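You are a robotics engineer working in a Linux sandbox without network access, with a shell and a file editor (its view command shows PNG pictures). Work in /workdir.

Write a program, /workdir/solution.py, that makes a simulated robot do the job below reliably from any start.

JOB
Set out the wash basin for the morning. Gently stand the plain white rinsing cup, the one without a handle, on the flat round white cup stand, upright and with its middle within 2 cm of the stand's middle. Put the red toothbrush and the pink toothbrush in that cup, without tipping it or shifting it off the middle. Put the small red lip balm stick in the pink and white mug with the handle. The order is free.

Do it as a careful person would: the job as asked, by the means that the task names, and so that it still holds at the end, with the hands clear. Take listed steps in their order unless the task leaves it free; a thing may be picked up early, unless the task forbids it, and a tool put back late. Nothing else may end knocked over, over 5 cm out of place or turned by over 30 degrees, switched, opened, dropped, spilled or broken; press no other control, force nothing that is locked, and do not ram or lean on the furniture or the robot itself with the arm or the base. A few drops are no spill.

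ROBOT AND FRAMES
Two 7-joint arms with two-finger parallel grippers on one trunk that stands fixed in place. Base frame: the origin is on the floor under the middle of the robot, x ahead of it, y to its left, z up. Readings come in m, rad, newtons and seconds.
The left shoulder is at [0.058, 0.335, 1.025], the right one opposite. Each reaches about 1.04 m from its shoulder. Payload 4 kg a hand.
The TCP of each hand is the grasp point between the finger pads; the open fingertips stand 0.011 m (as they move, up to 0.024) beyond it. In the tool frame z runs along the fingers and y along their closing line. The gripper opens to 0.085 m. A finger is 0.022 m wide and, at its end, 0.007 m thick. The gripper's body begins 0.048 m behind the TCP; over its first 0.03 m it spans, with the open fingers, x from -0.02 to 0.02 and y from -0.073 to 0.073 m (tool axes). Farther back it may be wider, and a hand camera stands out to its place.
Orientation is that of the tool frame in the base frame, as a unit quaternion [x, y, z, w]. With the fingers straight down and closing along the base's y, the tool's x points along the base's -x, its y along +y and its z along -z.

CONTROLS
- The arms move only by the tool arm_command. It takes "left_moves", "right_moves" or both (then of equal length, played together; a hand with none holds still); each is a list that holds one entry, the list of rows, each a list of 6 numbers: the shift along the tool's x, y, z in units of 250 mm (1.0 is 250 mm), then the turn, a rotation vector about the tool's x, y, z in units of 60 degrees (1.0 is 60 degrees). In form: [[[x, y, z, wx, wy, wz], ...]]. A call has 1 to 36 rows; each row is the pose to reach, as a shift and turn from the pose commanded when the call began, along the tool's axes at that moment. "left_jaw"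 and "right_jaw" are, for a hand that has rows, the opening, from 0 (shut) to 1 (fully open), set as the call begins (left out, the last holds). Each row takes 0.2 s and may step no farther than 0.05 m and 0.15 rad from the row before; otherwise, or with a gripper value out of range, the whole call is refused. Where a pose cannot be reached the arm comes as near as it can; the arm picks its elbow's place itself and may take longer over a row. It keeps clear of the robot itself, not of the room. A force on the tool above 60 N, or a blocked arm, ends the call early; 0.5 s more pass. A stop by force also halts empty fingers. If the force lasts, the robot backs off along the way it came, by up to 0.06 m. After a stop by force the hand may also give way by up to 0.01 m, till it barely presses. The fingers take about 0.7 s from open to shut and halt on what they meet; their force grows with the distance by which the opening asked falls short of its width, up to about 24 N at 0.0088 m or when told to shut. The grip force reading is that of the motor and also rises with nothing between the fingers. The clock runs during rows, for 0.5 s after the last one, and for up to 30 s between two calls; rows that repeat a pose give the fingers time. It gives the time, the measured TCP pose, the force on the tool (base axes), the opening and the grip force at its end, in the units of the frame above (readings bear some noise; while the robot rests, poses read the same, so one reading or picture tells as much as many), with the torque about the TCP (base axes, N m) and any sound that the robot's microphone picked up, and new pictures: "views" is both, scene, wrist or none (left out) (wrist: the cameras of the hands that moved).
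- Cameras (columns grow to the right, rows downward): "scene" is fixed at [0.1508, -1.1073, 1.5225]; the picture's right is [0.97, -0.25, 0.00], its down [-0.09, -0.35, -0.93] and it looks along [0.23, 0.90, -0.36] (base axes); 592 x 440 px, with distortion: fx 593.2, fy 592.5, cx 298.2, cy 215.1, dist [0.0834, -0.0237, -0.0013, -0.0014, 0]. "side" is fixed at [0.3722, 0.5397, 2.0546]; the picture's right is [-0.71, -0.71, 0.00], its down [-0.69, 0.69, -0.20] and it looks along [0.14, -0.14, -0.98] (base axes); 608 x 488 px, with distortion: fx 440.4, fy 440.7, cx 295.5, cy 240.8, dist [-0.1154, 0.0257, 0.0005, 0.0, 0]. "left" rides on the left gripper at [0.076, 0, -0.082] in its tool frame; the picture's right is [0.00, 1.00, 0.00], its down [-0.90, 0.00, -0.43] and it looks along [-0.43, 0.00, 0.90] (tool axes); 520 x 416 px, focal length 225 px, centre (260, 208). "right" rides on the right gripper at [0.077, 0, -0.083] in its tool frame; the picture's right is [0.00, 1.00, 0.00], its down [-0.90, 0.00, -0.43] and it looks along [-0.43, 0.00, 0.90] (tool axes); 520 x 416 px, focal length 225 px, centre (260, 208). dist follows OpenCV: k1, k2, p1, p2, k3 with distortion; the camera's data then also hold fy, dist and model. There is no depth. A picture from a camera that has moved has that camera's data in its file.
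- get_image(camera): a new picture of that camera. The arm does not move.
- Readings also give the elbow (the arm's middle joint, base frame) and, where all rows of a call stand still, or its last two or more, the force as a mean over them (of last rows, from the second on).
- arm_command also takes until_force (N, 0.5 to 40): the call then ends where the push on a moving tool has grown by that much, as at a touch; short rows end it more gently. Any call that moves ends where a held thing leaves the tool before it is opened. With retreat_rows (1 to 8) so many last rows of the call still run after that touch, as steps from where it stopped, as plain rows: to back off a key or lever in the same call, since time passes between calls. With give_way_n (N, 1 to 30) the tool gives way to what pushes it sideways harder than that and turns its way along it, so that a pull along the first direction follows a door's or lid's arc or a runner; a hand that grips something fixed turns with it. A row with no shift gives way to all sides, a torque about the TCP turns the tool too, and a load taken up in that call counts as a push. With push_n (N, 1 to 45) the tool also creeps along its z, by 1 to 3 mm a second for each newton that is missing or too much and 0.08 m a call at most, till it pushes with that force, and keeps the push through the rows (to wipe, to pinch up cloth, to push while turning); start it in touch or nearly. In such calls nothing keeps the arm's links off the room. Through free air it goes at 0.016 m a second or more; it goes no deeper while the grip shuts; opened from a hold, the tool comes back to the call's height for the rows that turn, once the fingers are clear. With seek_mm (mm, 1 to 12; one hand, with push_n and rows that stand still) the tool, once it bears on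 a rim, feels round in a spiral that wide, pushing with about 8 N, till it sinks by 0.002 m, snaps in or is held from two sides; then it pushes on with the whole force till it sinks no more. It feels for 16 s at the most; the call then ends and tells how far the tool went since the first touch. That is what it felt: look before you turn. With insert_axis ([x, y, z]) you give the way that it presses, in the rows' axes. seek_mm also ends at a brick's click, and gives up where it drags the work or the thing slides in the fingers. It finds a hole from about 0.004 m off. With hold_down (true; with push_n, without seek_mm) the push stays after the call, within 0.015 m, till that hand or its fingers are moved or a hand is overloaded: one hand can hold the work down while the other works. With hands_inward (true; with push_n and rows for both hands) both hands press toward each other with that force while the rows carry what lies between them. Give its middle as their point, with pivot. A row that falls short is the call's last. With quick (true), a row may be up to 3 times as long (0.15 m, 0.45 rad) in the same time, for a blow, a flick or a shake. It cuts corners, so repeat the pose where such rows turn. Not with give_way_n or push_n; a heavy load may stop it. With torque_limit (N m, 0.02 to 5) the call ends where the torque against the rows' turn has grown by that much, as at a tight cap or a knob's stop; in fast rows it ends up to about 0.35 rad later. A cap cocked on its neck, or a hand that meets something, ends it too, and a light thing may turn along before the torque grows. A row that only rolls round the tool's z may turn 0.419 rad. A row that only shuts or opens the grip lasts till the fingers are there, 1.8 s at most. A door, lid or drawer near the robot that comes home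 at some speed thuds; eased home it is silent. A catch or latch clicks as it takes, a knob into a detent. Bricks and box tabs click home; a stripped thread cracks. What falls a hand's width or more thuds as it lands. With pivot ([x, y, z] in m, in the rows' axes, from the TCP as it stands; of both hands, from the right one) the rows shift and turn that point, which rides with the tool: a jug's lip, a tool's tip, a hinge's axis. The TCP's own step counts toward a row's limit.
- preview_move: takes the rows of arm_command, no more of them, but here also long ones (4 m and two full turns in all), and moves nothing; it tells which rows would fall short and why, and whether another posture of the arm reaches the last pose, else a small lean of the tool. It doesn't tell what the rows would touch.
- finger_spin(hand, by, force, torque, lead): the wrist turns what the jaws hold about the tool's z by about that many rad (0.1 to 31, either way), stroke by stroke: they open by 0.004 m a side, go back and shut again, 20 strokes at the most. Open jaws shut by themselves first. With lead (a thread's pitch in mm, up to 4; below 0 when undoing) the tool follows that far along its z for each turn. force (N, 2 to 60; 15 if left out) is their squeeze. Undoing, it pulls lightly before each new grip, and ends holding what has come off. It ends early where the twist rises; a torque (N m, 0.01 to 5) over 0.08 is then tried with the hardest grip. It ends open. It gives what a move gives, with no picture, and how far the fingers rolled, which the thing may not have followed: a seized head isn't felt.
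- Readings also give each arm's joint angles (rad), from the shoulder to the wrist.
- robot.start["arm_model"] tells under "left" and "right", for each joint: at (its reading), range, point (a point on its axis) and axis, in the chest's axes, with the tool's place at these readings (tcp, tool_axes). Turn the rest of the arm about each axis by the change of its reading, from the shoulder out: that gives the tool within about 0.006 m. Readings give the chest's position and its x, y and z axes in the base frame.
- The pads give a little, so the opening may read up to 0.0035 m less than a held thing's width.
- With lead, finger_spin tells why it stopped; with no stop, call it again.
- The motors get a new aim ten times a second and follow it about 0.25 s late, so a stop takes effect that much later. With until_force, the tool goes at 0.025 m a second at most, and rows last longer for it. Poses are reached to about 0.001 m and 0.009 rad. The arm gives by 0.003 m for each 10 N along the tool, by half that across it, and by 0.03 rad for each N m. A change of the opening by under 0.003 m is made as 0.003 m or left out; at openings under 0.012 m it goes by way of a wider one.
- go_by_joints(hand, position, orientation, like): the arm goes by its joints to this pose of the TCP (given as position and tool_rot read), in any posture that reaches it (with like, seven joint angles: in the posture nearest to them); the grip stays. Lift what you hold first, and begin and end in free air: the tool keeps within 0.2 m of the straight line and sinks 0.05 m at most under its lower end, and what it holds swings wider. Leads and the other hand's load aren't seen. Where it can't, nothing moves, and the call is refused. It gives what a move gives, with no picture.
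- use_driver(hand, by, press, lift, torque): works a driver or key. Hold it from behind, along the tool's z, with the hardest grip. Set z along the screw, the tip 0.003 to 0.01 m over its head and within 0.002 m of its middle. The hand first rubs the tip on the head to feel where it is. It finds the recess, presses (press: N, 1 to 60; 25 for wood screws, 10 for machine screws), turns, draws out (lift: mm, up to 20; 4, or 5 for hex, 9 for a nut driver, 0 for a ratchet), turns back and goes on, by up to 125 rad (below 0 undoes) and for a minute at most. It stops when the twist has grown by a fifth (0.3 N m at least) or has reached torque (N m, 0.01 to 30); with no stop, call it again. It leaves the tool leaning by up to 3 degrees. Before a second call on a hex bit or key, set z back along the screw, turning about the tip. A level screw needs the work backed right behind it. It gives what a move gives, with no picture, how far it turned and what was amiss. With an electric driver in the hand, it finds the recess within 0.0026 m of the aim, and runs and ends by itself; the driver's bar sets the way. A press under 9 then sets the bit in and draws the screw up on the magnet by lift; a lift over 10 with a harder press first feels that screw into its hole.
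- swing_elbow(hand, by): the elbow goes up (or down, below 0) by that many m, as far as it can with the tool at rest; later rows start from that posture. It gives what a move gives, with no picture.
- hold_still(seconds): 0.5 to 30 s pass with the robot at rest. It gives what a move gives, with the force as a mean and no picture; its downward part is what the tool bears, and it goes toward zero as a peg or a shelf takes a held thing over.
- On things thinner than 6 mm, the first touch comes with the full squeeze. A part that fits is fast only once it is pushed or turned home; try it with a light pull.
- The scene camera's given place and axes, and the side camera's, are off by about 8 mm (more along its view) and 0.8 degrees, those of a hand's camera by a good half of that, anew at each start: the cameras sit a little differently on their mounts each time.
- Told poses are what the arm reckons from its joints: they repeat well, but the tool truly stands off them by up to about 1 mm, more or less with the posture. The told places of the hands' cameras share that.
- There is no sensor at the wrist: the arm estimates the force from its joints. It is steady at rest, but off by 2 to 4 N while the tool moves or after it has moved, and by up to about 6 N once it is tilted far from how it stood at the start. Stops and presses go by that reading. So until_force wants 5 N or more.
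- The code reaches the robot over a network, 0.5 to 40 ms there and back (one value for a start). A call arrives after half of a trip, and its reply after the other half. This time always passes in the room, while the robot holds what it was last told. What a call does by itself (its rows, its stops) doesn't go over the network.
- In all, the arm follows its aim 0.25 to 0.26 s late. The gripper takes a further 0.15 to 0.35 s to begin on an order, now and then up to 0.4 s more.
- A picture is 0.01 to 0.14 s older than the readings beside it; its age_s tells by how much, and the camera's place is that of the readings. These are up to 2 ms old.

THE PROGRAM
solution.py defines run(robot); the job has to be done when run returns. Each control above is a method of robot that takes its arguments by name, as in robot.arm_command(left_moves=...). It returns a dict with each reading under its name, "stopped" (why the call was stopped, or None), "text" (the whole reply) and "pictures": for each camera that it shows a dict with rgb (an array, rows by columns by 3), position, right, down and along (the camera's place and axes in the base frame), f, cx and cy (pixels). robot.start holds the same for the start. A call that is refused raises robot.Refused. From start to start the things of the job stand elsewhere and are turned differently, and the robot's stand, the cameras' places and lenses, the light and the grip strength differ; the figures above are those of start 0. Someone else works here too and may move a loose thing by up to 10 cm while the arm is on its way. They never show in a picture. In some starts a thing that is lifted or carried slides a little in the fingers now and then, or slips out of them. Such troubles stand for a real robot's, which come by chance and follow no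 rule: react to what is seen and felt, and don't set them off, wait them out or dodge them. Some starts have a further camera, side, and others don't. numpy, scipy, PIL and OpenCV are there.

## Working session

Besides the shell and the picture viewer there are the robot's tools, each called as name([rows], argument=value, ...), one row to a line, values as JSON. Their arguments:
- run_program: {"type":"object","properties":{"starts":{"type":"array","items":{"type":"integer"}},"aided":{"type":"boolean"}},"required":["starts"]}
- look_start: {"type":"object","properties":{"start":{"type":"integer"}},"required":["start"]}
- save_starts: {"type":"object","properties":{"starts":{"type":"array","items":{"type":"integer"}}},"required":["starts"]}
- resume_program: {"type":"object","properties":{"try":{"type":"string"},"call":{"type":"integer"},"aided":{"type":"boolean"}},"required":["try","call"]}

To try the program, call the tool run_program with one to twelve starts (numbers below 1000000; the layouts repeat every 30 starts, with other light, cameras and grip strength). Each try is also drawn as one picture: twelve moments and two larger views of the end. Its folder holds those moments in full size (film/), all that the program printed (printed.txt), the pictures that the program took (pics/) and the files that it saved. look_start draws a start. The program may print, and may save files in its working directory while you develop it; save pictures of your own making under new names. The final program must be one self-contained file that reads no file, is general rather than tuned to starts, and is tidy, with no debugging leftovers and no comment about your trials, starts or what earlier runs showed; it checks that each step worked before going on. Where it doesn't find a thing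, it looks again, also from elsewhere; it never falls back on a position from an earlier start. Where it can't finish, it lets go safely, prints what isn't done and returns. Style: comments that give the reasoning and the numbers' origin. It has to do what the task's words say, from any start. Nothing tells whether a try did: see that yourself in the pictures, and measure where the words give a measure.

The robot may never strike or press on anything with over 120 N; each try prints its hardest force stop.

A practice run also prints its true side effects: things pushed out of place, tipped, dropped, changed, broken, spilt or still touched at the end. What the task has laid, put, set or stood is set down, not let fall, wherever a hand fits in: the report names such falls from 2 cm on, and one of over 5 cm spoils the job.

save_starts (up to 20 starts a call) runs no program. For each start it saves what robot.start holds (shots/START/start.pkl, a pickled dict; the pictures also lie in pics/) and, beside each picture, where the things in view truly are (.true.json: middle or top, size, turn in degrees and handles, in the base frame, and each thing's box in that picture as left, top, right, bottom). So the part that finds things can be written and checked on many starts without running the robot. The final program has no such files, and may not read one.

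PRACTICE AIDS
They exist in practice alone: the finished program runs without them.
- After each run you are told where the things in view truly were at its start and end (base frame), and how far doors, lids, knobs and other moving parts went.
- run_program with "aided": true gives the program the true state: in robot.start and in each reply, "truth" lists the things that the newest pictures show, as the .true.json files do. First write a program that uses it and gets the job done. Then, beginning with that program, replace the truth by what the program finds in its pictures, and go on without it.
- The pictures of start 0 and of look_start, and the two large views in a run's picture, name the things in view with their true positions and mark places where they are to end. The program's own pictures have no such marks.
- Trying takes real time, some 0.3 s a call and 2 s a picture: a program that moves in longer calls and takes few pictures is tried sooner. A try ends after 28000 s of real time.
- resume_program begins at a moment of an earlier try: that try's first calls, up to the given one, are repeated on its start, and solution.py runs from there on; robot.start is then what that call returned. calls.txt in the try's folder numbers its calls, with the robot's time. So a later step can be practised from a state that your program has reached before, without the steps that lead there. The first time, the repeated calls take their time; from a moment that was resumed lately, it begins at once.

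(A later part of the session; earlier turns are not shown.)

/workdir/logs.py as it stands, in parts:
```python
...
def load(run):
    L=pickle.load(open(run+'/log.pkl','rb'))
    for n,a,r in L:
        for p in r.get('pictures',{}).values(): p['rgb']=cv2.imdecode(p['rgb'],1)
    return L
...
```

View /tmp/ends.png

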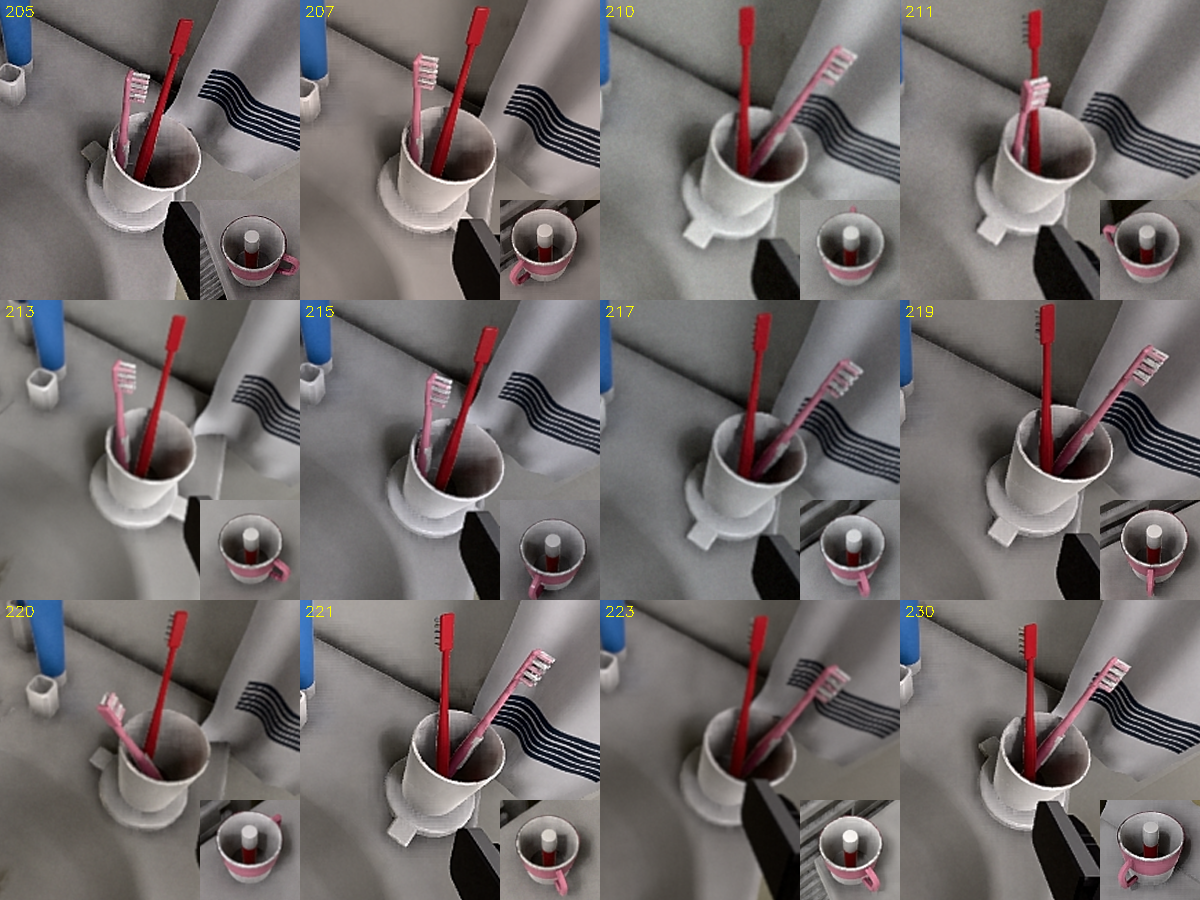

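```bash
cd /workdir && for s in 210 215; do echo == $s; cat runs/018_start$s/printed.txt; head -40 runs/018_start$s/calls.txt | cut -c1-260; ls runs/018_start$s/pics | grep png | tr '\n' ' '; echo; done
```

```text
== 210
Setback with the rinsing cup: the arm took another posture
1 6.3 s go_by_joints
2 8.7 s go_by_joints
3 11.1 s go_by_joints
4 13.4 s go_by_joints
5 14.6 s arm_command
6 19.8 s arm_command
7 19.8 s get_image
8 23.3 s arm_command
9 23.3 s get_image
10 26.5 s arm_command
11 26.5 s get_image
12 34.7 s go_by_joints
13 37.2 s go_by_joints
14 39.6 s go_by_joints
15 42.0 s go_by_joints
16 44.8 s go_by_joints
17 48.3 s go_by_joints
18 50.7 s go_by_joints
19 52.7 s go_by_joints
20 54.7 s go_by_joints
21 55.9 s arm_command
22 55.9 s get_image
23 59.0 s arm_command
24 59.0 s get_image
25 61.6 s arm_command
26 61.6 s get_image
27 68.1 s arm_command
28 68.1 s get_image
29 69.7 s arm_command
30 69.8 s get_image
31 72.7 s arm_command
32 74.8 s arm_command
33 76.5 s arm_command
34 78.7 s arm_command
35 78.8 s get_image
36 79.9 s arm_command
37 82.5 s arm_command
38 84.6 s arm_command
39 87.9 s arm_command
40 90.0 s arm_command
000_left.png 000_right.png 000_scene.png 000_side.png 010_left.png 012_left.png 015_left.png 030_left.png 032_left.png 035_left.png 038_left.png 040_left.png 046_left.png 054_left.png 057_left.png 059_left.png 062_left.png 064_left.png 071_left.png 080_left.png 082_left.png 085_left.png 087_left.png 089_left.png 096_left.png 104_left.png 107_left.png 109_left.png 115_left.png 117_left.png 119_left.png 122_left.png 124_left.png 130_left.png 138_left.png 140_left.png 142_left.png 147_left.png 149_left.png 151_left.png 
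== 215
Setback with the rinsing cup: the rinsing cup is no longer where it was
1 9.8 s arm_command
2 12.6 s go_by_joints
3 15.2 s go_by_joints
4 17.9 s go_by_joints
5 19.1 s arm_command
6 19.1 s get_image
7 22.2 s arm_command
8 22.2 s get_image
9 24.8 s arm_command
10 24.9 s get_image
11 31.1 s arm_command
12 31.1 s get_image
13 32.4 s arm_command
14 34.7 s arm_command
15 34.7 s get_image
16 37.7 s arm_command
17 37.8 s get_image
18 40.3 s arm_command
19 40.4 s get_image
20 46.8 s arm_command
21 46.9 s get_image
22 48.5 s arm_command
23 48.5 s get_image
24 51.5 s arm_command
25 53.8 s arm_command
26 55.5 s arm_command
27 58.1 s arm_command
28 58.1 s get_image
29 59.3 s arm_command
30 61.9 s arm_command
31 63.8 s arm_command
32 67.1 s arm_command
33 69.1 s arm_command
34 69.2 s get_image
35 72.2 s arm_command
36 72.2 s get_image
37 74.7 s arm_command
38 74.7 s get_image
39 79.7 s arm_command
40 79.8 s get_image
000_left.png 000_right.png 000_scene.png 000_side.png 008_left.png 011_left.png 013_left.png 016_left.png 019_left.png 022_left.png 024_left.png 027_left.png 029_left.png 035_left.png 043_left.png 046_left.png 048_left.png 051_left.png 053_left.png 060_left.png 069_left.png 072_left.png 074_left.png 077_left.png 079_left.png 086_left.png 095_left.png 097_left.png 099_left.png 105_left.png 107_left.png 109_left.png 112_left.png 114_left.png 120_left.png 128_left.png 130_left.png 132_left.png 137_left.png 139_left.png 141_left.png 
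```

```bash
cd /workdir && python3 - <<'EOF'
import cv2, json, numpy as np
t=[]
for n in ['008','011','013','016','019','022']:
    f=f'runs/018_start215/pics/{n}_left'
    c=json.load(open(f+'.json')); im=cv2.imread(f+'.png')
    d=np.array([.919,.134,.84])-c['position']; z=d@np.array(c['along'])
    u=c['cx']+c['f']*(d@np.array(c['right']))/z; v=c['cy']+c['f']*(d@np.array(c['down']))/z
    cv2.drawMarker(im,(int(u),int(v)),(0,255,0),cv2.MARKER_CROSS,12,1)
    cv2.putText(im,n,(4,18),0,.6,(0,255,255),2); t.append(im)
cv2.imwrite('/tmp/s215.png',np.vstack([np.hstack(t[:3]),np.hstack(t[3:])]))
EOF
grep -n "another posture" -B22 -A6 solution.py
```

```text
490-            rows = np.c_[change[:, :3, 3] / 0.25, turn_of(change[:, :3, :3]) / np.radians(60)].tolist()
491-            if first + 34 >= len(poses):
492-                rows += 2 * rows[-1:]       # the arm follows 0.25 s late; let it come to rest
493-            arguments = {f'{self.name}_moves': [rows], **options}
494-            if opening is not None:
495-                arguments[f'{self.name}_jaw'] = float(np.clip(opening / FULL_OPENING, 0, 1))
496-            stopped = self.body.call('arm_command', **arguments)['stopped']
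497-            if stopped:
498-                return stopped
499-        return None
500-
501-    def move_joints(self, postures):
502-        """Goes through postures so close together that the robot has no choice of the way."""
503-        for like in postures:
504-            tool = self.chain.forward(like)[0]
505-            try:
506-                reply = self.body.call('go_by_joints', hand=self.name,
507-                                       position=tool[:3, 3].tolist(), like=like.tolist(),
508-                                       orientation=Rotation.from_matrix(tool[:3, :3]).as_quat().tolist())
509-            except self.body.robot.Refused as refusal:
510-                return str(refusal)
511-            if reply['stopped'] or np.abs(self.read('joint angles') - like).max() > 0.4:
512:                return reply['stopped'] or 'the arm took another posture'
513-        return None
514-
515-    def grip(self, opening):
516-        """Sets the opening with the arm at rest; the fingers may take 1.5 s in all."""
517-        self.body.call('arm_command', **{f'{self.name}_moves': [[[0.0] * 6] * 6],
518-                                         f'{self.name}_jaw': float(np.clip(opening / FULL_OPENING, 0, 1))})
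```

View /tmp/s215.png

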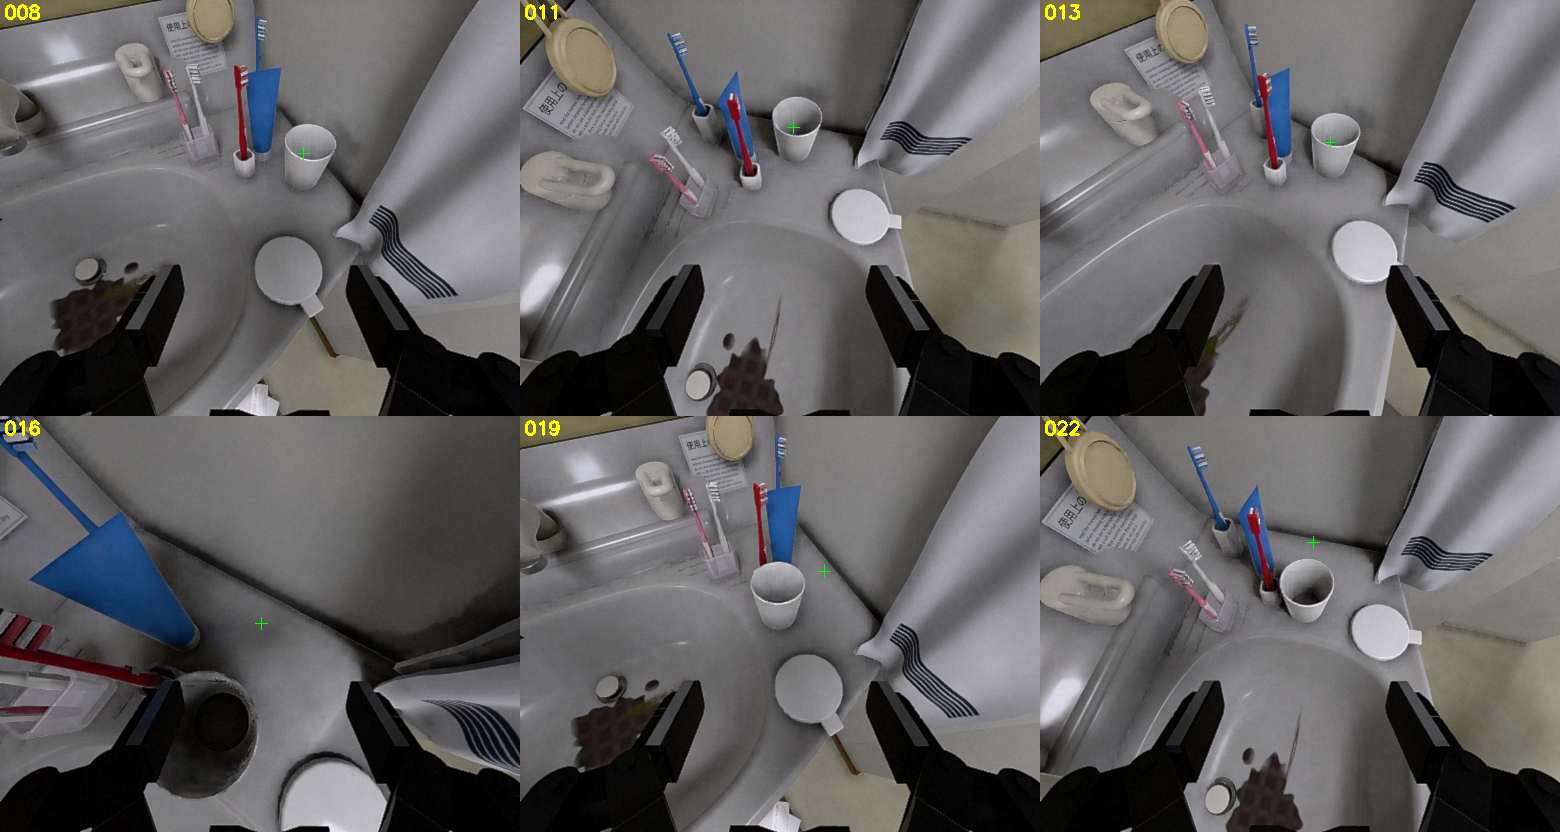

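View /workdir/runs/018_start210/film.png

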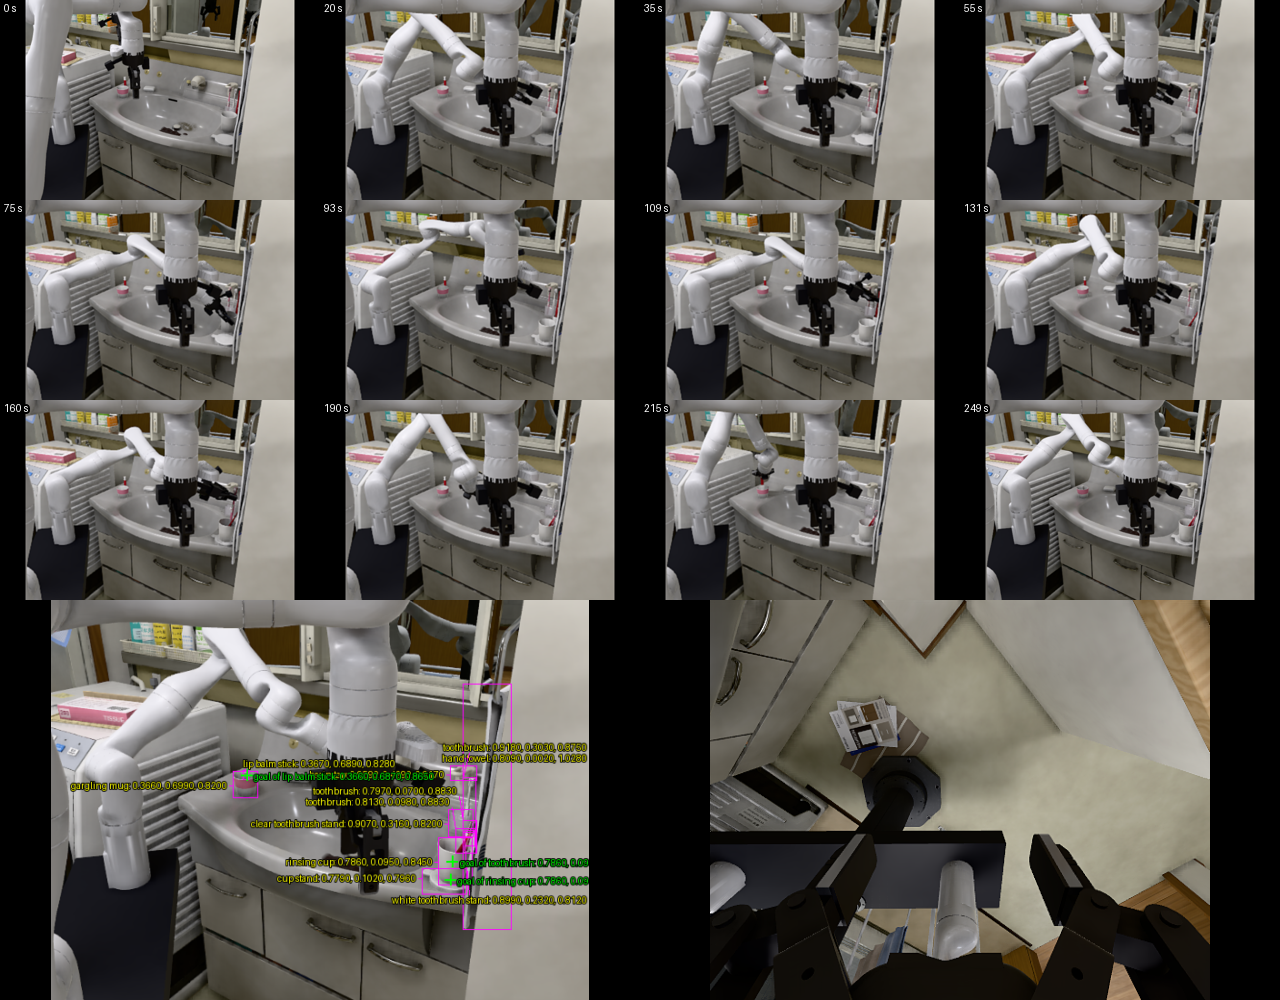

